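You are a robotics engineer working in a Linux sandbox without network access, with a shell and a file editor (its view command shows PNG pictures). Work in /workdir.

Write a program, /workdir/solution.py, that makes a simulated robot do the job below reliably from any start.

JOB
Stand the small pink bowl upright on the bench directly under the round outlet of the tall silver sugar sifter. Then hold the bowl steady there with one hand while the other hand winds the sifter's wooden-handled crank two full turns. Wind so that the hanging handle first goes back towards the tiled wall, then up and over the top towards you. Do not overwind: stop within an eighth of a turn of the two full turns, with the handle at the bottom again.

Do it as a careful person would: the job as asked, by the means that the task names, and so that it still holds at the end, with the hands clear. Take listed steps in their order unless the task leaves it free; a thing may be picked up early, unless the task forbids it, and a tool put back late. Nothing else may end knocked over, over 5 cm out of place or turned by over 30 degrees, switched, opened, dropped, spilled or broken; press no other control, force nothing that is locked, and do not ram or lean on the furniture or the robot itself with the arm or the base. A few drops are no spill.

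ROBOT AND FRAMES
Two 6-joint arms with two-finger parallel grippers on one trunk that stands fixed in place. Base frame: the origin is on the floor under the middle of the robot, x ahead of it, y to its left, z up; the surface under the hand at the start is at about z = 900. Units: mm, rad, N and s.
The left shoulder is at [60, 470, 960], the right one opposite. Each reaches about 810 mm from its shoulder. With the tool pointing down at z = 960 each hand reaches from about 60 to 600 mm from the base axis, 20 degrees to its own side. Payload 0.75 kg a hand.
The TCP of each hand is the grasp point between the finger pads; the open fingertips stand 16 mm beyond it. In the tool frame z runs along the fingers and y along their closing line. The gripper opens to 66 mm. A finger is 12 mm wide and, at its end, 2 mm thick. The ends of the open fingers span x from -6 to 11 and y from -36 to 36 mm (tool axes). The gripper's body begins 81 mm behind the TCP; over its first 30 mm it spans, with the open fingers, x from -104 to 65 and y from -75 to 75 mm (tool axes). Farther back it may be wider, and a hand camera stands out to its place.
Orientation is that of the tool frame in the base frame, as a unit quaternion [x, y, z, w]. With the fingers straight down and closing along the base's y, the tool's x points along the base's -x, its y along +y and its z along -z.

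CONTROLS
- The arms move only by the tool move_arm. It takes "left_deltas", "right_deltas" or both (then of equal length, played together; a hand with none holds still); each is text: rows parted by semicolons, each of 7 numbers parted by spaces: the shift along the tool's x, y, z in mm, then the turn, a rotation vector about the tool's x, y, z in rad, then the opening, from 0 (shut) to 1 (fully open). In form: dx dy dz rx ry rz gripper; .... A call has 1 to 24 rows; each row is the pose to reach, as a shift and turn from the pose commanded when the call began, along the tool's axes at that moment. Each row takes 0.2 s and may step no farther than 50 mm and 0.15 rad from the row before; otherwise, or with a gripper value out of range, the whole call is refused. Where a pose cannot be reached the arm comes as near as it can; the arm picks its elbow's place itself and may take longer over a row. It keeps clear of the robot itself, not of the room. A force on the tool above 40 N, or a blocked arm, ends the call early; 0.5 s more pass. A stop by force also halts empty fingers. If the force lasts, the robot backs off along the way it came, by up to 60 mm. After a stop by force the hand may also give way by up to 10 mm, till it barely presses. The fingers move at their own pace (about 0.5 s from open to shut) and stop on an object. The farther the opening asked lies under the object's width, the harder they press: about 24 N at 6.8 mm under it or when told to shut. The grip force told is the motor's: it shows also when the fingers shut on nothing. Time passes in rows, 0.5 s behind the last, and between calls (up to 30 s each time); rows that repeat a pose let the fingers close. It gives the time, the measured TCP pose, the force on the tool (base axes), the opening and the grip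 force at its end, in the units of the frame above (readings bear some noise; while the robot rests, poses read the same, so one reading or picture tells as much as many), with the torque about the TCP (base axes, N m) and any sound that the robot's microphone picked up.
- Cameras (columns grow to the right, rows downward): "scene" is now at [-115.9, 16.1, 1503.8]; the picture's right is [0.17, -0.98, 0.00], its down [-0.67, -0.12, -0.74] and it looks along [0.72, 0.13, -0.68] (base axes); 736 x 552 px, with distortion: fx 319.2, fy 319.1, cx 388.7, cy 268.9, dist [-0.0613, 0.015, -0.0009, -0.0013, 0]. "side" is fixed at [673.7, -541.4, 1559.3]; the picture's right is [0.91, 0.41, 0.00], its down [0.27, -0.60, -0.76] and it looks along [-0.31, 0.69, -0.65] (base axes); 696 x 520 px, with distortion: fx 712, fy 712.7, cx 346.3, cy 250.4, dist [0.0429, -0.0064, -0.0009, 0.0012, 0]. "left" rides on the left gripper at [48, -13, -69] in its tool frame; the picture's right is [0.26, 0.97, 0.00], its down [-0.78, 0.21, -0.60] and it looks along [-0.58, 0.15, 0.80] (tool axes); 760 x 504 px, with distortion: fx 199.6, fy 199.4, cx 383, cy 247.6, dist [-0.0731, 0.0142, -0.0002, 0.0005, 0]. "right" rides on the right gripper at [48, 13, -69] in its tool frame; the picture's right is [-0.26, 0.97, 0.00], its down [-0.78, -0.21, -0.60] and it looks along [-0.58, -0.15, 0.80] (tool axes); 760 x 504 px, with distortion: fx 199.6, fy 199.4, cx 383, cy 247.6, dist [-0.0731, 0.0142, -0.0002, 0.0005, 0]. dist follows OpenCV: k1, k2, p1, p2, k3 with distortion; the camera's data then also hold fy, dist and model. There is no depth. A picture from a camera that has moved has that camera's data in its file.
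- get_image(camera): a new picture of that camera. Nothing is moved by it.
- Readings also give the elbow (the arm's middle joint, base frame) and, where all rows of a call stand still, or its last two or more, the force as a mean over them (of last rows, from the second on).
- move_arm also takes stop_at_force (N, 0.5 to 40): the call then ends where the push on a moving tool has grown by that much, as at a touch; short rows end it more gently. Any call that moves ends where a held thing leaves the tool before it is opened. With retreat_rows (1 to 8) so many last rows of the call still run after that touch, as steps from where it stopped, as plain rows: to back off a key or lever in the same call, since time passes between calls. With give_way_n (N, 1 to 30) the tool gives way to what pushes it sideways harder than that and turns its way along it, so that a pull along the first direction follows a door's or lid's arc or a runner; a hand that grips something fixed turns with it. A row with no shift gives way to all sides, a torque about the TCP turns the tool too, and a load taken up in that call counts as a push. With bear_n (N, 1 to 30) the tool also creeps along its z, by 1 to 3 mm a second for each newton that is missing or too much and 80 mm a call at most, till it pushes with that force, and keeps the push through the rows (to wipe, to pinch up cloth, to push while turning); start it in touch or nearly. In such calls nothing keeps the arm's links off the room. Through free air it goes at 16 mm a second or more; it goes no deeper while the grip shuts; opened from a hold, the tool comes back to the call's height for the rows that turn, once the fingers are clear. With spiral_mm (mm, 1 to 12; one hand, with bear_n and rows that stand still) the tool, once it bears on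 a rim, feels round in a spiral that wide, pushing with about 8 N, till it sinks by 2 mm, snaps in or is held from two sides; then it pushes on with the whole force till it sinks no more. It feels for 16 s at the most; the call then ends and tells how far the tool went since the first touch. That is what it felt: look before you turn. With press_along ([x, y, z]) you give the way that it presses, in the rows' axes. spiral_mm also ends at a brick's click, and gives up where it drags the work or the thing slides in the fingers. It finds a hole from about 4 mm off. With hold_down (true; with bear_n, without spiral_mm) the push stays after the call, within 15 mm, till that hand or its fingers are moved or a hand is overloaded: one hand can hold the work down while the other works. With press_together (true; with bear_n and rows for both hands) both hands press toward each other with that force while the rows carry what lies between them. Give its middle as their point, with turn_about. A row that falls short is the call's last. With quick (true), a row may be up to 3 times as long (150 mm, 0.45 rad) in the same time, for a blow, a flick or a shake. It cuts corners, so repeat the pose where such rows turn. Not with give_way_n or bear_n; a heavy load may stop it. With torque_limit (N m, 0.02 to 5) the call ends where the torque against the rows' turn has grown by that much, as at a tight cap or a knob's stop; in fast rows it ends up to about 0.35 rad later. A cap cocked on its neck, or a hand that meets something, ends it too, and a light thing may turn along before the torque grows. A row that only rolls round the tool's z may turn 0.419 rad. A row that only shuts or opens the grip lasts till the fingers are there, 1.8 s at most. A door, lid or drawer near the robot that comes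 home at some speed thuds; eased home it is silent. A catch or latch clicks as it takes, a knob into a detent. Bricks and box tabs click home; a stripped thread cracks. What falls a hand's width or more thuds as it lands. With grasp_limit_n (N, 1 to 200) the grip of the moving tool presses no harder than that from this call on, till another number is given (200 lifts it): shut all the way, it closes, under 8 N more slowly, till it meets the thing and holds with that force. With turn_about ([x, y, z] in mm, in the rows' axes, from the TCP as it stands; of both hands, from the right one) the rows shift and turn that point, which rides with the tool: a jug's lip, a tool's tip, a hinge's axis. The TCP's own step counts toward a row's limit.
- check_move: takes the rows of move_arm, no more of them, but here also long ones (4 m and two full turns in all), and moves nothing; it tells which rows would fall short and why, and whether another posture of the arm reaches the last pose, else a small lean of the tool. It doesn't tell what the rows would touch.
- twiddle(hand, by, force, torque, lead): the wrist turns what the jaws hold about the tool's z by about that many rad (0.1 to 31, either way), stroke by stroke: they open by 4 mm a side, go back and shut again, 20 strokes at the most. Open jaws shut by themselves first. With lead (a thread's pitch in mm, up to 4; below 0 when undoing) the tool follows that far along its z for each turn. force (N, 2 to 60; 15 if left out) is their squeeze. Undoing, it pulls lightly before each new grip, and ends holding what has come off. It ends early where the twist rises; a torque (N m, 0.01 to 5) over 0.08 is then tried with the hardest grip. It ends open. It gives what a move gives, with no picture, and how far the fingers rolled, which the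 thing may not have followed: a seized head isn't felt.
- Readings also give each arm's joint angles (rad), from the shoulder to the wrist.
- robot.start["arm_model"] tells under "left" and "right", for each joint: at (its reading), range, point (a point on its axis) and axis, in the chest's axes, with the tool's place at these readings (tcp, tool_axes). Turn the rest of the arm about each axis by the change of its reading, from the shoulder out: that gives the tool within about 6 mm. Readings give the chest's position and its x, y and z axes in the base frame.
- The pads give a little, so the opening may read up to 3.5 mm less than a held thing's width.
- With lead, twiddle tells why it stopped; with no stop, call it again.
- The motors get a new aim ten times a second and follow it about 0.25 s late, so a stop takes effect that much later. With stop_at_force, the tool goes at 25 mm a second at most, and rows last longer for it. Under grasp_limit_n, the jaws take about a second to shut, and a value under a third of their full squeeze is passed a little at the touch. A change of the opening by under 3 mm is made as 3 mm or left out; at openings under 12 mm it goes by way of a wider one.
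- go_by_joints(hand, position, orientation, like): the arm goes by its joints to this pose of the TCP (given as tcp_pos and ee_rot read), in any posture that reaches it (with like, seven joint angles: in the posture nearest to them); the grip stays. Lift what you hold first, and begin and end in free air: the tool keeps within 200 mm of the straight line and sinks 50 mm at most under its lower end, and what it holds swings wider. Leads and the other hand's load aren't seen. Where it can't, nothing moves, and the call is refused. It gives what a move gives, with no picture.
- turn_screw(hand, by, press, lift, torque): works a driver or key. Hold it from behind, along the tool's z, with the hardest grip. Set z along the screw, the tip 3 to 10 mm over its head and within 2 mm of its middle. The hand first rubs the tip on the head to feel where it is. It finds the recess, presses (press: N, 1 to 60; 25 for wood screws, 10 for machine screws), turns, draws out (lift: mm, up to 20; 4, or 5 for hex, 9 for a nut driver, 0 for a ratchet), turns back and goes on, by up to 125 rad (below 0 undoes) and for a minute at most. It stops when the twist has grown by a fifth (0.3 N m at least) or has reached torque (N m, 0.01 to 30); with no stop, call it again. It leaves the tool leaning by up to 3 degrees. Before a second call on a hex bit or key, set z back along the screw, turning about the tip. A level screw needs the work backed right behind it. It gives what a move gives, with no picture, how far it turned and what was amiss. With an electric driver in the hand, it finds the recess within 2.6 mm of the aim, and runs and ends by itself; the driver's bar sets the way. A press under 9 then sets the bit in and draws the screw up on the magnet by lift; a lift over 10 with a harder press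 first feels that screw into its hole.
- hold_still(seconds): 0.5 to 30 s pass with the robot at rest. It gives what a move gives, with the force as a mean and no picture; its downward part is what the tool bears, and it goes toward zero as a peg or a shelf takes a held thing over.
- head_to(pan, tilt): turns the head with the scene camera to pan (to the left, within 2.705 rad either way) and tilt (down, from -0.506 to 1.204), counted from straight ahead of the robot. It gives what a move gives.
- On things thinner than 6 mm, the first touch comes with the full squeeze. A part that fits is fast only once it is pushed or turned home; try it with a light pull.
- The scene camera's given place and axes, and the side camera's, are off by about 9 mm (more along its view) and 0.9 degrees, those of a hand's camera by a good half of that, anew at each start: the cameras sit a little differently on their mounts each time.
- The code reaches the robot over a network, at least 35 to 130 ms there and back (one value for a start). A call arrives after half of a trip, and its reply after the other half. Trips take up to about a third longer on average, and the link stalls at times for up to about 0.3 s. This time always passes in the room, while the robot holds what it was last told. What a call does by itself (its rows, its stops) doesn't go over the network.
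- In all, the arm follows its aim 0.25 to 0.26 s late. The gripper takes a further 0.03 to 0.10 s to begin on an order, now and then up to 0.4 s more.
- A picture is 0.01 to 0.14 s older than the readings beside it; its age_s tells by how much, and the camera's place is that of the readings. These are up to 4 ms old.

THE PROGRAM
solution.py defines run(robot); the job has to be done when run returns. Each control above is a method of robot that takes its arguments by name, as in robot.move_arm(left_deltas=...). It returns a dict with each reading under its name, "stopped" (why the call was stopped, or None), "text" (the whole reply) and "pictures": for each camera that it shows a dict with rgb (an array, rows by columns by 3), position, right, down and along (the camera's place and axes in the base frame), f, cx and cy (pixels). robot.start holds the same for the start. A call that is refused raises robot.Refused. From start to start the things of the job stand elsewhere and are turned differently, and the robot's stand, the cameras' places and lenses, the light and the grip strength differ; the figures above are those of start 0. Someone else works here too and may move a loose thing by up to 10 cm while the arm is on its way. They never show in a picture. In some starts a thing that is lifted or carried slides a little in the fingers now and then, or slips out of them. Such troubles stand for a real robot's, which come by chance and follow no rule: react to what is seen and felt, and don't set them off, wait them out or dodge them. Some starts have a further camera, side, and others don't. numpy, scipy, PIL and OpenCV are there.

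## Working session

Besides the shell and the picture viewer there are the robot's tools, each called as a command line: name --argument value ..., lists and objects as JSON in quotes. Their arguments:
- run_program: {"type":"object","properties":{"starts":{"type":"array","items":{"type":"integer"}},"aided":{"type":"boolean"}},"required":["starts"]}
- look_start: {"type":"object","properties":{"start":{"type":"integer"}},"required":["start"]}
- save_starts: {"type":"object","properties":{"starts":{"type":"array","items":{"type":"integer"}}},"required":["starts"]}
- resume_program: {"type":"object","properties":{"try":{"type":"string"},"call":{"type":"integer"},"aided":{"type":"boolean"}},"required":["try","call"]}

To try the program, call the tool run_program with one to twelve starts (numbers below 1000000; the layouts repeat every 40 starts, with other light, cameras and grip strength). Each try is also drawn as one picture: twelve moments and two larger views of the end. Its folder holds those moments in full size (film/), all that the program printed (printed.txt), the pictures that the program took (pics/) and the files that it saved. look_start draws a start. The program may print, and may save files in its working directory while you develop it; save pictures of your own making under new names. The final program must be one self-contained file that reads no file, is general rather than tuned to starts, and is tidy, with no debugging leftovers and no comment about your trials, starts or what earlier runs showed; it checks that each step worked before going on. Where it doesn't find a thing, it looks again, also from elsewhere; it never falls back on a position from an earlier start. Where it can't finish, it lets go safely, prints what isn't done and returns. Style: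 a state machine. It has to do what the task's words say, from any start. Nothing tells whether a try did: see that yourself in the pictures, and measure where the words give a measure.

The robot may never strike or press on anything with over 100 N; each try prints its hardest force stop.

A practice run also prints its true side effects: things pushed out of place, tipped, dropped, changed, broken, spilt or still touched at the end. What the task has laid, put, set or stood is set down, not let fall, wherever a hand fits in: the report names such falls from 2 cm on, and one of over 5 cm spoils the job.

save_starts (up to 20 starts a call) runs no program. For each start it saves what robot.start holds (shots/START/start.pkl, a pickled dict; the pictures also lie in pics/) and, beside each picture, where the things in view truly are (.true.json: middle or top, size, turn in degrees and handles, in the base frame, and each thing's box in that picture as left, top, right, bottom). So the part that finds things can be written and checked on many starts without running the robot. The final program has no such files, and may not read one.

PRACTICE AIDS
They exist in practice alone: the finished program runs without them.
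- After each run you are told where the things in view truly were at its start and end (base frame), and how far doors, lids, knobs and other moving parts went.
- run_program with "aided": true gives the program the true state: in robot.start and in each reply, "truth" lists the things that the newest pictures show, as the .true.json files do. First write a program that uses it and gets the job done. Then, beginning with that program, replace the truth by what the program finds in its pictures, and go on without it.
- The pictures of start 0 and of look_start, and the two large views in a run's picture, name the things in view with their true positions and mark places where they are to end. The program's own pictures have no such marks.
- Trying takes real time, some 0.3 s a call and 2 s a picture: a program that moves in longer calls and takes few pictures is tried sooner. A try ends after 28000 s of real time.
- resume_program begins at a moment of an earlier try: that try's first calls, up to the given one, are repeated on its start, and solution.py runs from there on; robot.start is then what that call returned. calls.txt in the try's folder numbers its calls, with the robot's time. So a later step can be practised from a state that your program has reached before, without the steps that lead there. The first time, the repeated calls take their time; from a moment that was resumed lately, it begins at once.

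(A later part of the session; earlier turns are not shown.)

```bash
cd /workdir; cat dev/core.py; cat dev/build.py
```

```text
"""Stand the pink bowl under the sugar sifter, hold it there and wind the crank two turns.

The head's camera finds the sifter and the bowl roughly, by fitting models of them to the edges in
its picture. The hands' cameras refine that, correct the arms' readings and follow the crank.
The left hand pinches the bowl's rim, carries it under the outlet and keeps hold of it. The right
hand takes the handle from its end and leads it round, taking it anew at the top of each turn.
Lengths are in mm and in the base frame; angles of the crank are in degrees, those of joints in rad.
"""

import cv2
import numpy as np
from scipy.spatial import ConvexHull
from scipy.spatial.transform import Rotation

UP = np.array([0.0, 0.0, 1.0])
LEFT = np.array([0.0, 1.0, 0.0])
FULL_GAP = 66.0
FINGERTIP = 15.0
BENCH = 900.0


def unit(v):
    return np.asarray(v, float) / np.linalg.norm(v)


def turn(rotvec):
    return cv2.Rodrigues(np.asarray(rotvec, float))[0]


def rotvec(matrix):
    return Rotation.from_matrix(matrix).as_rotvec()


def tool_frame(along, closing):
    """Tool axes as columns, for fingers that point `along` and shut on `closing`."""
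    z = unit(along)
    y = unit(closing - z * (closing @ z))
    return np.column_stack([np.cross(y, z), y, z])


def heading(azimuth, dip=0.0):
    """Unit vector at an azimuth, dipping below the level (degrees)."""
    a, d = np.radians([azimuth, dip])
    return np.array([np.cos(a) * np.cos(d), np.sin(a) * np.cos(d), -np.sin(d)])


class Arm:
    """One arm: kinematics, and moves that allow for its sag and friction."""

    JOINTS = [0, 1, 3, 4, 5, 6]
    # Per joint: yield (rad / N m), sag (rad / N m of weight), friction (rad, rad / N m).
    YIELD = 1 / np.array([180.0, 208.0, 370.0, 60.0, 87.0, 30.0])
    SAG = np.array([0, 2.7, 1.3, 0, 5.0, 0]) / 1000
    DRAG = np.array([2.5, 12.0, 9.5, 0, 5.0, 0]) / 1000
    LOAD_DRAG = np.array([0.85, 0.85, 0, 0, 0, 0]) / 1000

    def __init__(self, rig, side):
        self.rig, self.side = rig, side
        model, chest = rig.robot.start["arm_model"][side], np.array(rig.now["chest position"])
        self.home = np.array(model["at"])[self.JOINTS]
        self.limits = np.array(model["range"])[self.JOINTS]
        self.points = np.array(model["point"])[self.JOINTS] + chest
        self.axes = np.array([unit(model["axis"][j]) for j in self.JOINTS])
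        self.tcp = np.array(model["tcp"]) + chest
        self.tool = Rotation.from_matrix(np.array(model["tool_axes"]).T).as_matrix()
        self.shoulder = self.points[1]
        upper, fore = self.points[2] - self.points[1], self.points[4] - self.points[2]
        self.wrist_reach = np.linalg.norm(upper) + np.linalg.norm(fore)
        self.hand_length = np.linalg.norm(self.tcp - self.points[4])
        self.reach = self.wrist_reach + self.hand_length
        self.straight = self.home[2] - np.arccos(unit(upper) @ unit(fore))
        self.offsets, self.bias = np.zeros(6), 0.0
        self.opening = min(self.gap, FULL_GAP)
        self.resync()

    @property
    def reading(self):
        return (np.array(self.rig.now[self.side + "_tcp_pos"]),
                Rotation.from_quat(self.rig.now[self.side + "_ee_rot"]).as_matrix())

    @property
    def position(self):
        return self.truly(*self.reading)[0]

    @property
    def frame(self):
        return self.truly(*self.reading)[1]

    @property
    def angles(self):
        return np.array(self.rig.now[self.side + "_joint angles"])[self.JOINTS]

    @property
    def gap(self):
        return self.rig.now[self.side + "_finger_gap"]

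    def truly(self, position, axes):
        """Where a thing on the hand is, allowing for the joints' offsets, given where it is read to be."""
        read, true = self.forward(self.angles - self.offsets), self.forward(self.angles)
        lean = true[1] @ read[1].T
        return true[0] + lean @ (position - read[0]), lean @ axes

    def resync(self):
        """Take the measured pose as the commanded one, as the robot does after a stop."""
        self.sent = self.reading
        self.goal = self.angles
        self.way = np.zeros(6)
        self.trim = np.zeros(3)

    def forward(self, q):
        """TCP, tool axes, Jacobian and joint places when the joints read q."""
        r, t, points, axes = np.eye(3), np.zeros(3), [], []
        for point, axis, angle in zip(self.points, self.axes, q + self.offsets - self.home):
            points.append(r @ point + t)
            axes.append(r @ axis)
            step = turn(axes[-1] * angle)
            r, t = step @ r, step @ (t - points[-1]) + points[-1]
        tcp, points, axes = r @ self.tcp + t, np.array(points), np.array(axes)
        return tcp, r @ self.tool, np.vstack([np.cross(axes, tcp - points).T, axes.T]), points

    def solve(self, position, frame, seed):
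        """Elbow-up angles near `seed` for a pose, and by how many mm they miss it."""
        q, weight = np.array(seed, float), np.array([1, 1, 1, 200, 200, 200.0])
        low, high = self.limits[:, 0] + 0.03, self.limits[:, 1] - 0.03
        low[2] = self.straight + 0.04
        for _ in range(50):
            tcp, axes, jacobian, _ = self.forward(q)
            miss = weight * np.r_[position - tcp, rotvec(frame @ axes.T)]
            jacobian = jacobian * weight[:, None]
            step = np.linalg.solve(jacobian.T @ jacobian + 25 * np.eye(6), jacobian.T @ miss)
            q = np.clip(q + step * min(1.0, 0.3 / (abs(step).max() + 1e-9)), low, high)
            if np.linalg.norm(miss) < 0.05:
                break
        return q, np.linalg.norm(miss)

    def aim(self, q, push=np.zeros(3)):
        """Make q the goal. Returns the angles to command so that the arm rests there, pushing with `push` (N)."""
        moving = abs(q - self.goal) > 5e-4
        self.way, self.goal = np.where(moving, np.sign(q - self.goal), self.way), q
        if moving[1] != moving[2]:
            self.way[1:3] = np.where(moving[1:3], 1, 0.5) * self.way[1 if moving[1] else 2]
        tcp, _, jacobian, points = self.forward(q)
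        weight = np.zeros(6)
        for last, kg, place in ((1, 0.8, (points[1] + points[2]) / 2),
                                (2, 1.1, (points[2] + points[4]) / 2),
                                (4, 1.1, 0.6 * points[4] + 0.4 * tcp)):
            torque = (np.cross(place - points, UP * kg * 9.81e-3) * jacobian[3:].T).sum(1)
            weight[:last + 1] += torque[:last + 1]
        work = jacobian[:3].T @ push / 1000
        drag = self.DRAG + self.LOAD_DRAG * abs(weight + work)
        lead = self.SAG * weight + self.YIELD * work + self.way * drag + self.bias * np.eye(6)[1]
        return np.clip(q + lead, *self.limits.T)

    def pose(self, angles):
        """The pose that the robot reads at these angles."""
        return self.forward(angles - self.offsets)[:2]

    @property
    def too_high(self):
        """By how much the shoulder has to go down to bring the outstretched hand to its goal."""
        return (self.goal - self.angles)[1:3] @ [1, 0.5]

    def learn(self, part=0.35):
        """Allow for a part of what the outstretched arm sags by."""
        self.bias = np.clip(self.bias + part * self.too_high, -0.03, 0.02)

    def level(self):
        """In free air: correct the shoulder until the outstretched hand is at the height of its goal."""
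        for _ in range(3):
            if abs(self.too_high) > 0.005:
                self.way[1] = np.sign(self.too_high)
                self.learn(0.8)
                self.go(self.goal)

    def park(self, way):
        """Leave the shoulder where it is, held by its friction: from about to rise (-1) to about to sink (1)."""
        self.goal = np.r_[self.goal[0], self.angles[1], self.goal[2:]]
        self.way[1:3] = way

    def go(self, q, push=np.zeros(3)):
        """Go to the angles q by the joints, which settles the elbow even at full stretch. False if stopped."""
        angles = self.aim(q, push)
        pose = self.pose(angles)
        try:
            reply = self.rig.call("go_by_joints", hand=self.side, position=pose[0].tolist(),
                                  orientation=Rotation.from_matrix(pose[1]).as_quat().tolist(),
                                  like=np.insert(angles, 2, 0).tolist())
        except self.rig.robot.Refused as refusal:
            print("   REFUSED go", refusal)  #dbg
            return self.send([pose])
        self.sent = pose
        note_go(self, angles)  #dbg
        if reply["stopped"]:
            self.resync()
        return not reply["stopped"]

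    def swing(self, q, tries=2):
        """Go a long way by the joints, with another try after a stop.

        Near full stretch, shoulder and elbow turning against each other read as a great force,
        so there they take turns, the one that lifts first.
        """
        self.trim = np.zeros(3)
        for _ in range(tries):
            change, path = q - self.goal, [self.goal]
            for step in np.linspace(self.goal, q, int(max(abs(change[2]) / 0.25, abs(change).max() / 0.6)) + 2)[1:]:
                if change[1] * change[2] < -1e-3 and min(step[2], path[-1][2]) < 0.85:
                    path.append(np.where(np.arange(6) == (1 if change[1] > 0 else 2), path[-1], step))
                path.append(step)
            if all(self.go(step) for step in path[1:]):
                return True
        return False

    def row(self, pose):
        position, frame = self.sent
        values = [*(frame.T @ (pose[0] - position)), *rotvec(frame.T @ pose[1]), self.opening / FULL_GAP]
        return " ".join("%.4f" % v for v in values)

    def send(self, poses, **options):
        """Command these poses, one a row. False if the robot stopped on the way."""
        rows, last = [], self.sent
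        for pose in poses:
            shift, spin = pose[0] - last[0], rotvec(last[1].T @ pose[1])
            parts = int(max(np.linalg.norm(shift) / 48, np.linalg.norm(spin) / 0.145)) + 1
            rows += [(last[0] + shift * k / parts, last[1] @ turn(spin * k / parts))
                     for k in range(1, parts + 1)]
            last = pose
        for first in range(0, len(rows), 24):
            batch = rows[first:first + 24]
            text = "; ".join(self.row(pose) for pose in batch)
            reply = self.rig.call("move_arm", **{self.side + "_deltas": text}, **options)
            self.sent = batch[-1]
            if reply["stopped"]:
                self.resync()
                return False
        return True

    def stay(self):
        """Keep the hand where it is, without the lead that would let the joints creep on."""
        self.goal, self.way, self.trim = self.angles, np.zeros(6), np.zeros(3)
        return self.send([self.pose(self.aim(self.goal))])

    def bend(self, angle):
        """Bend the wrist alone."""
        return self.send([self.pose(self.aim(self.goal + angle * np.eye(6)[4]))])

    def line(self, position, frame, stride=20.0):
        """Move the TCP straight to a pose. A stretched arm, whose friction reads as a force, may try again."""
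        for _ in range(3):
            start, axes = self.forward(self.goal)[:2]
            shift, spin = position + self.trim - start, rotvec(axes.T @ frame)
            steps, poses = int(max(np.linalg.norm(shift) / stride, np.linalg.norm(spin) / 0.1)) + 1, []
            for part in np.arange(1, steps + 1) / steps:
                q, _ = self.solve(start + shift * part, axes @ turn(spin * part), self.goal)
                poses.append(self.pose(self.aim(q)))
            if self.send(poses):
                return True
            if "force" not in self.rig.now["stopped"] or self.angles[2] > 1.15:
                break
        return False

    def settle(self, position, frame, within=2.0, stride=20.0):
        """Move straight to a pose and correct until the readings agree with it."""
        for _ in range(4):
            if not self.line(position, frame, stride):
                return False
            miss = position - self.position
            if np.linalg.norm(miss) < within:
                break
            self.trim = np.clip(self.trim + 0.8 * miss, -15, 15)
        return np.linalg.norm(miss) < 3 * within + 4

    def grip(self, gap, force=None):
        """Open or shut the fingers where the hand is."""
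        self.opening = gap
        options = {} if force is None else {"grasp_limit_n": force}
        return self.send([self.sent] * 2, **options)


class Rig:
    """The robot with its newest readings."""

    def __init__(self, robot):
        self.robot, self.now = robot, robot.start
        self.left, self.right = Arm(self, "left"), Arm(self, "right")

    def call(self, name, **arguments):
        reply = getattr(self.robot, name)(**arguments)
        self.now = {**self.now, **reply}
        return reply
import sys,re
mode=sys.argv[1]
s=''.join(open('/workdir/dev/%s.py'%f).read() for f in ('core','see','bowl','stroke','job'))
if mode=='final':
    s=''.join(l for l in s.splitlines(True) if not l.rstrip().endswith('#dbg'))
else:
    s+=open('/workdir/dev/spy.py').read()
    if mode=='resume':
        run,call,name=sys.argv[2:5]
        s+='''
def run(robot):
    spy,job=resume(robot,%r,%s,%r)
    job.survey=getattr(job,%r)
    job.run(); spy.save()
'''%(run,call,name,sys.argv[5] if len(sys.argv)>5 and not sys.argv[5].endswith('.py') else name)
    for f in sys.argv[2:]:
        if f.endswith('.py'): s+=open(f).read()
compile(s,'solution.py','exec')
open('/workdir/solution.py','w').write(s)
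```

```bash
cd /workdir; cat dev/bowl.py dev/see.py dev/stroke.py
```

```text
FLARE = np.radians(7.0)
RESTING_HEIGHT = BOWL_HEIGHT + 13
RIM_POSTURE = [0.6, 0.3, 1.5, -0.4, 0.8, -2.6]
HAND = np.array([[x, y, z] for xs, ys, zs in (((40, 60), (-22, -4), (-62, -82)),
                                              ((0, 22), (-75, -40, 0, 40, 75), (-81,)),
                                              ((30,), (-30, 0, 30), (-130, -190)))
                 for x in xs for y in ys for z in zs], float)


def rim_pose(arm, foot, dip, back=0.0):
    """TCP and tool axes for a pinch on the left side of the rim, or `back` mm short of it, the camera on top."""
    out = foot - arm.shoulder
    azimuth = np.degrees(np.arctan2(out[1], out[0])) + 16 * np.sign(arm.shoulder[1])
    side, along = heading(azimuth + 90), heading(azimuth, dip)
    closing = UP * np.sin(FLARE) - side * np.cos(FLARE)
    frame = tool_frame(along - closing * (along @ closing), closing)
    return foot + side * 38.5 - heading(azimuth) * 2 + UP * (BOWL_HEIGHT - 3) - back * frame[:, 2], frame


def rest_posture(arm, foot, elbow=None, lift=0.0, away=0.0):
    """Angles that lay the fingertips on the near rim, with the arm stretched or its elbow as given.

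    The wrist raises them by `lift` mm. With `away` 1 the hand looks on from above and beside, with more from farther.
    """
    out = (foot - arm.shoulder) * [1, 1, 0]
    azimuth, short = np.degrees(np.arctan2(out[1], out[0])), max(32, np.linalg.norm(out) - arm.reach + 11)
    q, _ = arm.solve(foot - short * unit(out) + RESTING_HEIGHT * UP,
                     tool_frame(heading(azimuth, 12), heading(azimuth + 90)),
                     [abs(np.radians(azimuth)), 1.1, 0.7, 0, 0.2, 0] - arm.offsets)
    if elbow is not None:
        rise = arm.forward(q)[2][2]
        q[1:3] += (elbow - q[2]) * np.array([-rise[2] / rise[1], 1])
    return q + [0.08 * away, -0.135 * min(away, 1), 0, 0, 0.255 * min(away, 1) - lift / arm.hand_length, 0]


def clearance(arm, position, frame, spot):
    """The least distance of the hand from the sifter's drum and hanging crank."""
    x, y, z = (HAND * [1, np.sign(arm.shoulder[1]), 1] @ frame.T + position - spot).T
    beside, below = np.hypot(x, y) - np.interp(z, [225, 330], [52, 62]), 166 - z
    drum = np.where((beside > 0) & (below > 0), np.hypot(beside, below), np.maximum(beside, below))
    handle = np.linalg.norm([x, y - np.clip(y, -127, -64), z - 115], axis=0) - 12
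    bar = np.linalg.norm([x, y + 60, z - np.clip(z, 115, 200)], axis=0) - 7
    return min(drum.min(), handle.min(), bar.min())


def choose_dip(arm, feet, spot, dips, margin):
    """The steepest dip at which the hand reaches a bowl at all these feet, clear of the sifter."""
    choices = []
    for dip in dips:
        poses = [rim_pose(arm, foot, dip) for foot in feet]
        solved = [arm.solve(*pose, RIM_POSTURE) for pose in poses]
        if all(miss < 1 for _, miss in solved):
            room = min(clearance(arm, position + 10 * UP, frame, spot) for position, frame in poses)
            bend = min(q[2] for q, _ in solved)
            choices.append((min(room - margin, 0) + 20 * min(bend - 0.95, 0), dip))
    return max(choices)[1] if choices else None


class View:
    """A picture, freed of its distortion, with maps of its edges by direction."""

    WAYS = 12

    def __init__(self, picture):
        rgb, self.focal = picture["rgb"], picture["f"]
        self.position = np.array(picture["position"], float)
        self.axes = Rotation.from_matrix(
            np.array([picture[k] for k in ("right", "down", "along")]).T).as_matrix()
        lens = np.array([[self.focal, 0, picture["cx"]],
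                         [0, picture.get("fy", self.focal), picture["cy"]], [0, 0, 1]])
        self.size = np.array(rgb.shape[1::-1]) + 60
        ideal = np.array([[self.focal, 0, self.size[0] / 2], [0, self.focal, self.size[1] / 2], [0, 0, 1]])
        maps = cv2.initUndistortRectifyMap(lens, np.array(picture.get("dist", [0.0] * 5)), None, ideal,
                                           tuple(int(n) for n in self.size), cv2.CV_32FC1)
        self.rgb = cv2.remap(rgb.astype(np.float32), *maps, cv2.INTER_LINEAR, borderMode=cv2.BORDER_REPLICATE)
        self.seen = cv2.remap(np.ones(rgb.shape[:2], np.uint8), *maps, cv2.INTER_NEAREST) > 0
        self.seen[[0, -1]] = self.seen[:, [0, -1]] = False
        self.white = np.percentile(self.rgb[self.seen].mean(1), 85)
        self.log = cv2.GaussianBlur(np.log(self.rgb + 0.12 * self.white), (0, 0), 0.9)
        black = cv2.GaussianBlur(self.rgb.max(2), (0, 0), 1.5) < 0.22 * self.white
        self.dark = cv2.dilate(black.astype(np.uint8), np.ones((5, 5))) > 0

    def project(self, points):
        local = (points - self.position) @ self.axes
        return local[..., :2] / np.maximum(local[..., 2:], 5) * self.focal + self.size / 2

    def lookup(self, image, pixels, layer=None):
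        u, v = np.moveaxis(np.clip(np.rint(pixels), 0, self.size - 1).astype(int), -1, 0)
        return image[v, u] if layer is None else image[layer, v, u]

    def directions(self, ends):
        """Which map of edges goes with each piece of a line, given by the pixels of its ends."""
        way = ends[..., 1, :] - ends[..., 0, :]
        return np.rint(np.arctan2(way[..., 0], -way[..., 1]) / np.pi * self.WAYS).astype(int) % self.WAYS

    def edges(self, image, hidden=None):
        """For each direction of a normal, how clearly an edge lies at each pixel (0 to 1)."""
        gx, gy = (cv2.Sobel(image, -1, *order, scale=0.125) for order in ((1, 0), (0, 1)))
        xx, xy, yy = (gx * gx).sum(2), (gx * gy).sum(2), (gy * gy).sum(2)
        floor = 0.02 ** 2 + 0.8 * cv2.GaussianBlur(xx + yy, (0, 0), 2.5)
        unknown = ~self.seen if hidden is None else ~self.seen | hidden
        layers = []
        for a in np.arange(self.WAYS) * np.pi / self.WAYS:
            c, s = np.float32([np.cos(a), np.sin(a)])
            across = c * c * xx + 2 * c * s * xy + s * s * yy
            layer = np.maximum(across - 5 * (xx + yy - across), 0) / (0.5 * (xx + yy) + floor)
            layers.append(np.where(unknown, np.float32(0.15), np.minimum(layer, 1)))
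        return layers


def fit(view, layers, outline, place, count, blurs=(4, 3, 2, 1.5, 1, 0.7, 0.5, 0.5), tries=6000):
    """Fit a model's edges to a picture by drawing its parameters ever more narrowly.

    The `count` parameters are in units of their expected spread. outline(x) gives the edges in
    sight, as short pieces, and place(pieces, x) puts these where the parameters x say.
    Returns the best parameters, the mean clearness of the edges there and the covariance that is left.
    """
    random = np.random.default_rng(0)
    best, spread, kept = np.zeros(count), 1.3 * np.eye(count), np.zeros((1, count))
    for blur in blurs:
        pieces = outline(best)
        ends = view.project(place(pieces, best))
        if len(ends) < 20:
            return best, 0.0, np.eye(count)
        pixels, layer = ends.mean(1), view.directions(ends)
        slopes = np.stack([view.project(place(pieces, best + 0.1 * step)).mean(1) - pixels
                           for step in np.eye(count)]).astype(np.float32) * 10
        maps = np.stack([cv2.GaussianBlur(m, (0, 0), blur) for m in layers])
        drawn = kept[random.integers(len(kept), size=tries)] + random.normal(size=(tries, count)) @ spread
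        drawn[:len(kept)] = kept
        shift = (drawn - best).astype(np.float32)
        u, v = (np.clip(shift @ slopes[..., k] + np.float32(pixels[:, k] + 0.5), 0, view.size[k] - 1)
                .astype(np.int32) for k in (0, 1))
        clearness = maps[layer, v, u].mean(1)
        order = np.argsort(0.004 / (1 + 0.4 * blur) * (drawn ** 2).sum(1) - clearness)
        kept, best = drawn[order[:40]], drawn[order[0]]
        spread = 0.55 * np.linalg.cholesky(np.cov(kept.T) + 1e-6 * np.eye(count)).T
    normals = (ends[:, 1] - ends[:, 0]) @ [[0, 1], [-1, 0]]
    effects = (slopes * normals).sum(2) / (np.linalg.norm(normals, axis=1) + 1e-6)
    knowledge = (effects * maps[layer, v[order[0]], u[order[0]]]) @ effects.T / 30
    return kept[:10].mean(0), float(clearness[order[0]]), np.linalg.inv(np.eye(count) + knowledge)


def chain(corners, step):
    """A line through corners, cut into short pieces."""
    points = [p for a, b in zip(corners[:-1], corners[1:])
              for p in np.linspace(a, b, int(np.linalg.norm(np.subtract(b, a)) / step) + 2)[:-1]]
    points = np.array(points + [corners[-1]], float)
    return np.stack([points[:-1], points[1:]], 1)


FINGER_EDGE = [[16.9, 11.8, -16.0], [10.7, -0.4, 14.0], [0.0, 0.0, 14.0], [-8.0, 0.0, -26.0]]


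def camera_offset(view, position, frame, gap):
    """How far (tool axes) a hand's camera sits from its stated place, by where it sees the fingers."""
    edge = chain(FINGER_EDGE, 1.5) + [0, gap / 2, 0]
    pieces = np.vstack([edge, edge * [1, -1, 1]])
    shade = np.minimum(view.rgb.max(2, keepdims=True) / view.white, 0.5).repeat(3, 2)
    layers = view.edges(cv2.GaussianBlur(0.5 * shade, (0, 0), 0.9))
    x, clearness, _ = fit(view, layers, lambda x: pieces, lambda p, x: position + (p - 4.5 * x) @ frame.T, 3,
                          blurs=(6, 4, 3, 2, 1.5, 1, 0.7, 0.5), tries=3000)
    return 4.5 * x if clearness > 0.5 else np.zeros(3)


class Solid:
    """A convex body: the edges that it shows to an eye, and the points that it hides."""

    def __init__(self, points, step=4.0):
        hull = ConvexHull(points)
        self.normals, self.offsets = hull.equations[:, :3], hull.equations[:, 3]
        pieces, faces = [], []
        for face, (corners, beside) in enumerate(zip(hull.simplices, hull.neighbors)):
            for k, other in enumerate(beside):
                if other > face and self.normals[face] @ self.normals[other] < 0.9999:
                    pieces.append(chain(points[np.delete(corners, k)], step))
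                    faces += [(face, other)] * len(pieces[-1])
        self.pieces, self.faces = np.vstack(pieces), np.array(faces)
        self.sharp = (self.normals[self.faces[:, 0]] * self.normals[self.faces[:, 1]]).sum(1) < 0.5

    def edges(self, eye):
        facing = (self.normals @ eye + self.offsets > 0)[self.faces].sum(1)
        return self.pieces[(facing == 1) | (self.sharp & (facing == 2))]

    def hides(self, eye, points):
        start, rate = self.normals @ eye + self.offsets + 0.3, (points - eye) @ self.normals.T + 1e-9
        enter = np.where(rate < 0, -start / rate, 0).max(1)
        leave = np.where(rate > 0, -start / rate, 1).min(1)
        return enter < np.minimum(leave, 1)


RING = np.array([[np.cos(a), np.sin(a)] for a in np.arange(48) * np.pi / 24])


def turned(*profile, step=4.0):
    """An upright round body from (radius, height) pairs."""
    return Solid(np.array([[*(r * p), z] for r, z in profile for p in RING]), step)


def peg(radius, y0, y1, z, step):
    return Solid(np.array([[radius * c, y, z + radius * s] for y in (y0, y1) for c, s in RING[::2]]), step)


def block(xs, ys, zs):
    return Solid(np.array([[x, y, z] for x in xs for y in ys for z in zs], float))


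# The sifter about the spot on the bench under its outlet, the crank about its axle, the bowl about its foot.
AXLE = np.array([0.0, 0.0, 200.0])
CRANK_RADIUS, HANDLE_END, HUB_END = 85.0, -127.0, -67.4
SIFTER = [turned((49.4, 225), (62, 330)), turned((51.7, 166), (51.7, 225)),
          block((50, 144), (-16, 16), (187, 212)), block((112, 144), (-16, 16), (11, 187)),
          block((93.5, 198.6), (-78, 78), (0, 11))]
CRANK = [peg(11.8, HANDLE_END, -64, -CRANK_RADIUS, 1.5), peg(10, HUB_END, -52, 0, 3.0),
         block((-7, 7), (-63, -57), (-CRANK_RADIUS, 0))]
BOWL_RADIUS, BOWL_HEIGHT = 41.1, 56.0
BOWL = [turned((24.6, 0), (33.0, 9), (37.7, 21.4), (BOWL_RADIUS, BOWL_HEIGHT - 1), step=2.0)]


def outline(view, bodies, poses, first=0):
    """The edges in sight of each body (a list of solids) from the first on, in that body's own frame."""
    found = []
    for body, (axes, origin) in zip(bodies[first:], poses[first:]):
        pieces = np.vstack([solid.edges((view.position - origin) @ axes) for solid in body])
        points = pieces.mean(1) @ axes.T + origin
        shown = view.lookup(view.seen, view.project(points))
        for other, (other_axes, other_origin) in zip(bodies, poses):
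            for solid in other:
                shown &= ~solid.hides((view.position - other_origin) @ other_axes,
                                      (points - other_origin) @ other_axes)
        found.append(pieces[shown])
    return found


def placed(pieces, poses):
    return np.vstack([part @ axes.T + origin for part, (axes, origin) in zip(pieces, poses)])


def match(view, layers, bodies, poses, count, **options):
    """Fit bodies whose poses are poses(x) to a picture."""
    return fit(view, layers, lambda x: outline(view, bodies, poses(x)),
               lambda pieces, x: placed(pieces, poses(x)), count, **options)


def sifter_poses(spot, angle, tilt=np.eye(3)):
    """Poses of the sifter and its crank."""
    return [(tilt, spot), (tilt @ turn(-LEFT * np.radians(angle)), spot + tilt @ AXLE)]


def bench_grid(xs, ys, step):
    return np.array([[x, y, BENCH] for x in np.arange(*xs, step) for y in np.arange(*ys, step)])


def search_sifter(view):
    """The spot under the outlet from a picture of the whole bench, and how clear the match is."""
    layers = view.edges(view.log, view.dark)
    maps = np.stack([cv2.GaussianBlur(m, (0, 0), 1.5) for m in layers])
    shifts = np.vstack([bench_grid((-60, 60), (-60, 60), 5.0) + (z - BENCH) * UP for z in (-16, 0, 16)])
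    found = []
    for middle in bench_grid((520, 800), (-300, 350), 120.0):
        poses = sifter_poses(middle, 0)
        pieces = placed(outline(view, [SIFTER, CRANK], poses), poses)[::2]
        scores = view.lookup(maps, view.project(pieces.mean(1) + shifts[:, None]),
                             view.directions(view.project(pieces))).mean(1)
        found.append((scores.max(), middle + shifts[scores.argmax()]))
    fits = []
    for _, spot in sorted(found, key=lambda f: -f[0])[:3]:
        def poses(x):
            return sifter_poses(spot + x[:3] * [12, 6, 10], 0, turn(x[3:] * 0.012))
        x, clearness, _ = match(view, layers, [SIFTER, CRANK], poses, 6, blurs=(2, 1.5, 1, 0.7, 0.5), tries=2500)
        fits.append((clearness, poses(x)[0][1]))
    clearness, spot = max(fits, key=lambda f: f[0])
    return spot, clearness


def bowl_layers(view):
    """Edge maps that favour the bowl's outline, and how pink each pixel is beside the bench's wood."""
    log = np.log(cv2.GaussianBlur(view.rgb, (0, 0), 1.0) + 2)
    pixels = view.project(bench_grid((330, 760), (-300, 400), 6.0))
    samples = view.lookup(log, pixels)[view.lookup(view.seen & ~view.dark, pixels)]
    low, high = np.percentile(samples[:, 1], [45, 85])
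    wood = np.median(samples[(samples[:, 1] >= low) & (samples[:, 1] <= high)], 0)
    red, green, blue = np.moveaxis(log - wood, 2, 0)
    tint = red - green - 0.25 * (red - blue)
    pink = np.interp(tint, [0.02, 0.08, 0.22, 0.34], [0, 1, 1, -0.5]).astype(np.float32)
    pink[view.dark | ~view.seen] = np.nan
    return view.edges(np.dstack([view.log, 2 * np.clip(tint, -0.02, 0.14)]), view.dark), pink


def pinkness(view, pink, rims):
    """By how much the picture is pinker just inside these rims than outside them, where they show."""
    ring = np.c_[RING, np.zeros(len(RING))]
    rings = [view.lookup(pink, view.project(rims[:, None] + ring * r)) for r in (36, 22, 56)]
    inner, middle, outer = (np.nansum(r, 1) / (np.isfinite(r).sum(1) + 6) for r in rings)
    return 0.7 * inner + 0.3 * middle - np.maximum(outer, 0)


def search_bowl(view, spots, play):
    """The foot of the bowl at or near one of the spots; its axes; how clear and how pink it is.

    The less `play` it is given, the more strictly it stands upright at the height of the spots.
    """
    layers, pink = bowl_layers(view)
    rims = spots + BOWL_HEIGHT * UP
    scores = pinkness(view, pink, rims)
    order = np.argsort(-scores)[:400]
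    ring = np.c_[RING, np.zeros(len(RING))] * BOWL_RADIUS
    ends = view.project(rims[order, None, None] + np.stack([ring, np.roll(ring, 1, 0)], 1))
    maps = np.stack([cv2.GaussianBlur(m, (0, 0), 2.0) for m in layers])
    scores = scores[order] + 2 * view.lookup(maps, ends.mean(2), view.directions(ends)).mean(1)
    rim = rims[order[scores.argmax()]]

    def poses(x):
        leaning = turn(np.radians(3 * play) * np.r_[x[3:], 0])
        return [(leaning, rim - leaning[:, 2] * BOWL_HEIGHT + 5 * x[:3] * [1, 1, play])]

    x, clearness, _ = match(view, layers, [BOWL], poses, 5, tries=3000)
    axes, foot = poses(x)[0]
    return foot, axes, clearness, pinkness(view, pink, (foot + axes[:, 2] * BOWL_HEIGHT)[None])[0]


class Eye:
    """A hand's camera.

    From its pictures of the sifter it learns, as a Kalman filter, where the spot under the outlet
    is and by how much the arm's joints are off their readings.
    """

    JOINT_DOUBT = np.radians([1.2, 1.2, 1.5, 4.0, 2.0, 3.0])
    DRIFT = np.diag(np.r_[np.radians([0.1, 0.1, 0.1, 0.3, 0.2, 0.3]), 0.3, 0.3, 0.3] ** 2)
    PLAY = np.diag(np.r_[2.5, 2.5, 2.5, np.radians([0.9, 0.9, 0.9])] ** 2)

    def __init__(self, arm):
        self.arm = arm
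        self.offset = camera_offset(View(arm.rig.robot.start["pictures"][arm.side]), *arm.reading, arm.gap)
        self.spot = self.seen = self.doubt = self.view = self.layers = None
        self.lean = np.eye(3)

    def expect(self, spot, doubt):
        self.spot = self.seen = spot
        self.doubt = np.diag(np.r_[self.JOINT_DOUBT, doubt, doubt, doubt] ** 2)

    def look(self):
        arm = self.arm
        view = View(arm.rig.call("get_image", camera=arm.side)["pictures"][arm.side])
        view.position, view.axes = arm.truly(view.position + arm.reading[1] @ self.offset, view.axes)
        self.view, self.layers = view, view.edges(view.log, view.dark)
        return view

    def sight(self, angle, slack):
        """Fit the sifter in the newest picture, its crank near this angle. False if it doesn't show."""
        arm, view, pivot = self.arm, self.view, self.arm.position
        effect = np.c_[-arm.forward(arm.angles)[2], np.eye(6, 3)]
        doubt = self.doubt + self.DRIFT
        expected = effect @ doubt @ effect.T + self.PLAY
        spread = np.linalg.cholesky(expected)

        def poses(x):
            shift, lean = spread[:3] @ x[:6], turn(spread[3:] @ x[:6])
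            return sifter_poses(pivot + lean @ (self.spot + shift - pivot), angle + slack * x[6], lean)

        x, clearness, left = match(view, self.layers, [SIFTER, CRANK], poses, 7,
                                   blurs=(5, 4, 3, 2.5, 2, 1.5, 1, 0.7, 0.5, 0.5), tries=8000)
        lean, seen = poses(x)[0]
        note_sifter(self, seen, lean, angle + slack * x[6], clearness, spread @ x[:6])  #dbg
        if clearness < 0.33:
            return False
        gain = doubt @ effect.T @ np.linalg.inv(expected)
        change, frame = gain @ spread @ x[:6], arm.frame
        self.doubt = doubt - gain @ (expected - spread @ left[:6, :6] @ spread.T) @ gain.T
        arm.offsets, self.spot = arm.offsets + change[:6], self.spot + change[6:]
        swing = arm.frame @ frame.T
        view.position, self.seen = (arm.position + swing @ (p - pivot) for p in (view.position, seen))
        view.axes, self.lean = swing @ view.axes, swing @ lean
        return True

    def crank_scores(self, angles):
        """How well the crank's edges show in the newest picture at each of these angles."""
        view, scores = self.view, []
        maps = np.stack([cv2.GaussianBlur(m, (0, 0), 1.5) for m in self.layers])
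        for angle in angles:
            poses = sifter_poses(self.seen, angle, self.lean)
            ends = view.project(placed(outline(view, [SIFTER, CRANK], poses, 1), poses[1:]))
            ends = ends[~view.lookup(view.dark, ends.mean(1))]
            scores.append((view.lookup(maps, ends.mean(1), view.directions(ends)).sum() + 2) / (len(ends) + 20))
        return np.array(scores)


class Stroke:
    """Postures that carry the handle round with the elbow parked, so that only the wrist lifts.

    The hand hangs down over the near half of the circle, straightens towards the far point and
    bends up behind the handle to the top. There it has to let go and bend down again.
    Angles of the crank are in degrees from the bottom, from TOP - 360 to TOP.
    """

    TOP = 192.0
    CLEAR = -180.0

    def __init__(self, arm, spot, elbow=None):
        self.arm, self.spot, self.elbow = arm, spot, elbow
        out = spot + AXLE - arm.shoulder
        self.far = 90 + np.degrees(np.arctan2(out[2], out[0]))
        self.overlap = self.spare(self.circle(self.far, HANDLE_END))
        self.beyond = 0 if self.overlap > -8.5 else sum(
            self.spare(self.circle(self.far + angle, HANDLE_END)) < -4.5 for angle in range(37))
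        self.wrists = np.arange(-1.75, 1.75, 0.02)
        low, high = arm.straight + np.interp(self.overlap, [0, 25], [0.16, 0.25]), 1.7
        for _ in range(12 if elbow is None else 0):
            self.elbow = (low + high) / 2
            if max(self.span(w) for w in self.wrists[50:95:2]) > self.distance(self.far):
                low = self.elbow
            else:
                high = self.elbow
        self.spans = np.array([self.span(w) for w in self.wrists])

    def spare(self, point):
        """By how much the fingertips can reach past a point."""
        return self.arm.reach + FINGERTIP - np.linalg.norm(point - self.arm.shoulder)

    def circle(self, angle, y):
        a = np.radians(angle)
        return self.spot + AXLE + [CRANK_RADIUS * np.sin(a), y, -CRANK_RADIUS * np.cos(a)]

    def point(self, angle, aside=0.0):
        """Where the TCP aims: on the handle, nearer its end where reach is short, or (aside 1) clear of it."""
        y = HANDLE_END + np.interp(angle, [-20, 70], [28, np.clip(0.5 * self.overlap + 4, 3, 22)])
        return self.circle(angle, y + aside * (self.CLEAR - y))

    def distance(self, angle, aside=0.0):
        return np.linalg.norm(self.point(angle, aside) - self.arm.shoulder)

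    def bent(self, wrist):
        roll, offsets = 0.4 * np.tanh((wrist / 0.6) ** 3), self.arm.offsets
        return np.array([0.6, 0.6, self.elbow, roll - offsets[3], wrist - offsets[4], 1.57])

    def span(self, wrist):
        return np.linalg.norm(self.arm.forward(self.bent(wrist))[0] - self.arm.shoulder)

    def wrist(self, angle, aside):
        top, distance = self.spans.argmax(), self.distance(angle, aside)
        shortest, longest = self.distance(self.far - 180), self.distance(self.far)
        distance -= (longest - self.spans[top]) * (max(0.0, distance - shortest) / (longest - shortest)) ** 4
        part = slice(top + 1) if angle > self.far else slice(None, top - 1, -1)
        return np.interp(distance, self.spans[part], self.wrists[part])

    def posture(self, angle, aside=0.0):
        return self.pointed(self.wrist(angle, aside), self.point(angle, aside))

    def lifting(self, angle, shoulder):
        """The posture with the shoulder no higher than it is, for it is too weak to lift the crank."""
        q = self.posture(angle)
        target = self.arm.forward(q)[0]
        for _ in range(6 if q[1] < shoulder else 0):
            q[1] = shoulder
            tcp, axes, jacobian, _ = self.arm.forward(q)
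            q[[0, 4]] += np.linalg.solve(axes.T[:2] @ jacobian[:3, [0, 4]], axes.T[:2] @ (target - tcp))
            q[5] += np.arctan(axes[1, 1] / axes[1, 0])
        return q

    def pointed(self, wrist, target):
        """With this wrist bend, the TCP on the line from the shoulder to the target."""
        arm, q, free = self.arm, self.bent(wrist), [0, 1]
        target = arm.shoulder + unit(target - arm.shoulder) * self.span(wrist)
        lowest = arm.limits[1, 1] - 0.04
        for step in range(14):
            if step == 6 and q[1] > lowest:
                q[1], free = lowest, [0, 2, 4]
            tcp, axes, jacobian, _ = arm.forward(q)
            q[free] += np.linalg.lstsq(jacobian[:3, free], target - tcp, rcond=None)[0]
            q[5] += np.arctan(axes[1, 1] / axes[1, 0])
        return q

    def flip(self, angle, aside):
        """Postures from wrist up to wrist down, in a plane beside the handle's end."""
        target, path = self.point(angle, aside) - self.arm.shoulder, []
        for wrist in np.linspace(self.wrist(angle, aside), self.wrist(angle - 360, aside), 7)[1:]:
            stretch = np.sqrt((self.span(wrist) ** 2 - target[1] ** 2) / (target[0] ** 2 + target[2] ** 2))
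            path.append(self.pointed(wrist, self.arm.shoulder + target * [stretch, 1, stretch]))
        return path

    def at_hub(self, tilt, aside=0.0, depth=3.0):
        """The posture with the fingertips on the hub's end, tilted about the axle by `tilt` degrees.

        The wrist bends sideways and sweeps a cone, so that the elbow can stay parked.
        """
        target = self.spot + AXLE + LEFT * (HUB_END + 2.5 + aside * (self.CLEAR - HUB_END))
        q, free = np.array([0.5, 1.0, self.elbow, 1.3, 0.4 + 0.4 * aside, 0.2]), [0, 1, 3, 4, 5]

        def miss(q):
            tcp, axes = self.arm.forward(q)[:2]
            closing = 200 * axes[:, 1]
            return np.r_[tcp + axes @ [5, 0, FINGERTIP - depth] - target, closing[1],
                         closing @ heading(0, 90 - self.far - tilt)]

        for _ in range(30):
            slopes = np.array([miss(q + 1e-4 * np.eye(6)[j]) - miss(q) for j in free]) / 1e-4
            q[free] -= np.linalg.solve(slopes @ slopes.T + 100 * np.eye(5), slopes @ miss(q))
        return q

    def share(self, q, angle):
        """How squarely a pad faces the way that the handle goes, from -1 to 1."""
        return heading(0, -angle) @ self.arm.forward(q)[1][:, 1]

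    def push(self, q, angle):
        """The force, mostly across the pads, that drives the crank with one newton."""
        share = self.share(q, angle)
        return (self.arm.forward(q)[1][:, 1] * share + 0.25 * heading(0, -angle)) / (share * share + 0.25)

    def angle_of(self, position, near):
        """The crank angle, close to `near`, that goes with a place of the TCP."""
        x, _, z = position - self.spot - AXLE
        return near + (np.degrees(np.arctan2(x, -z)) - near + 180) % 360 - 180
```

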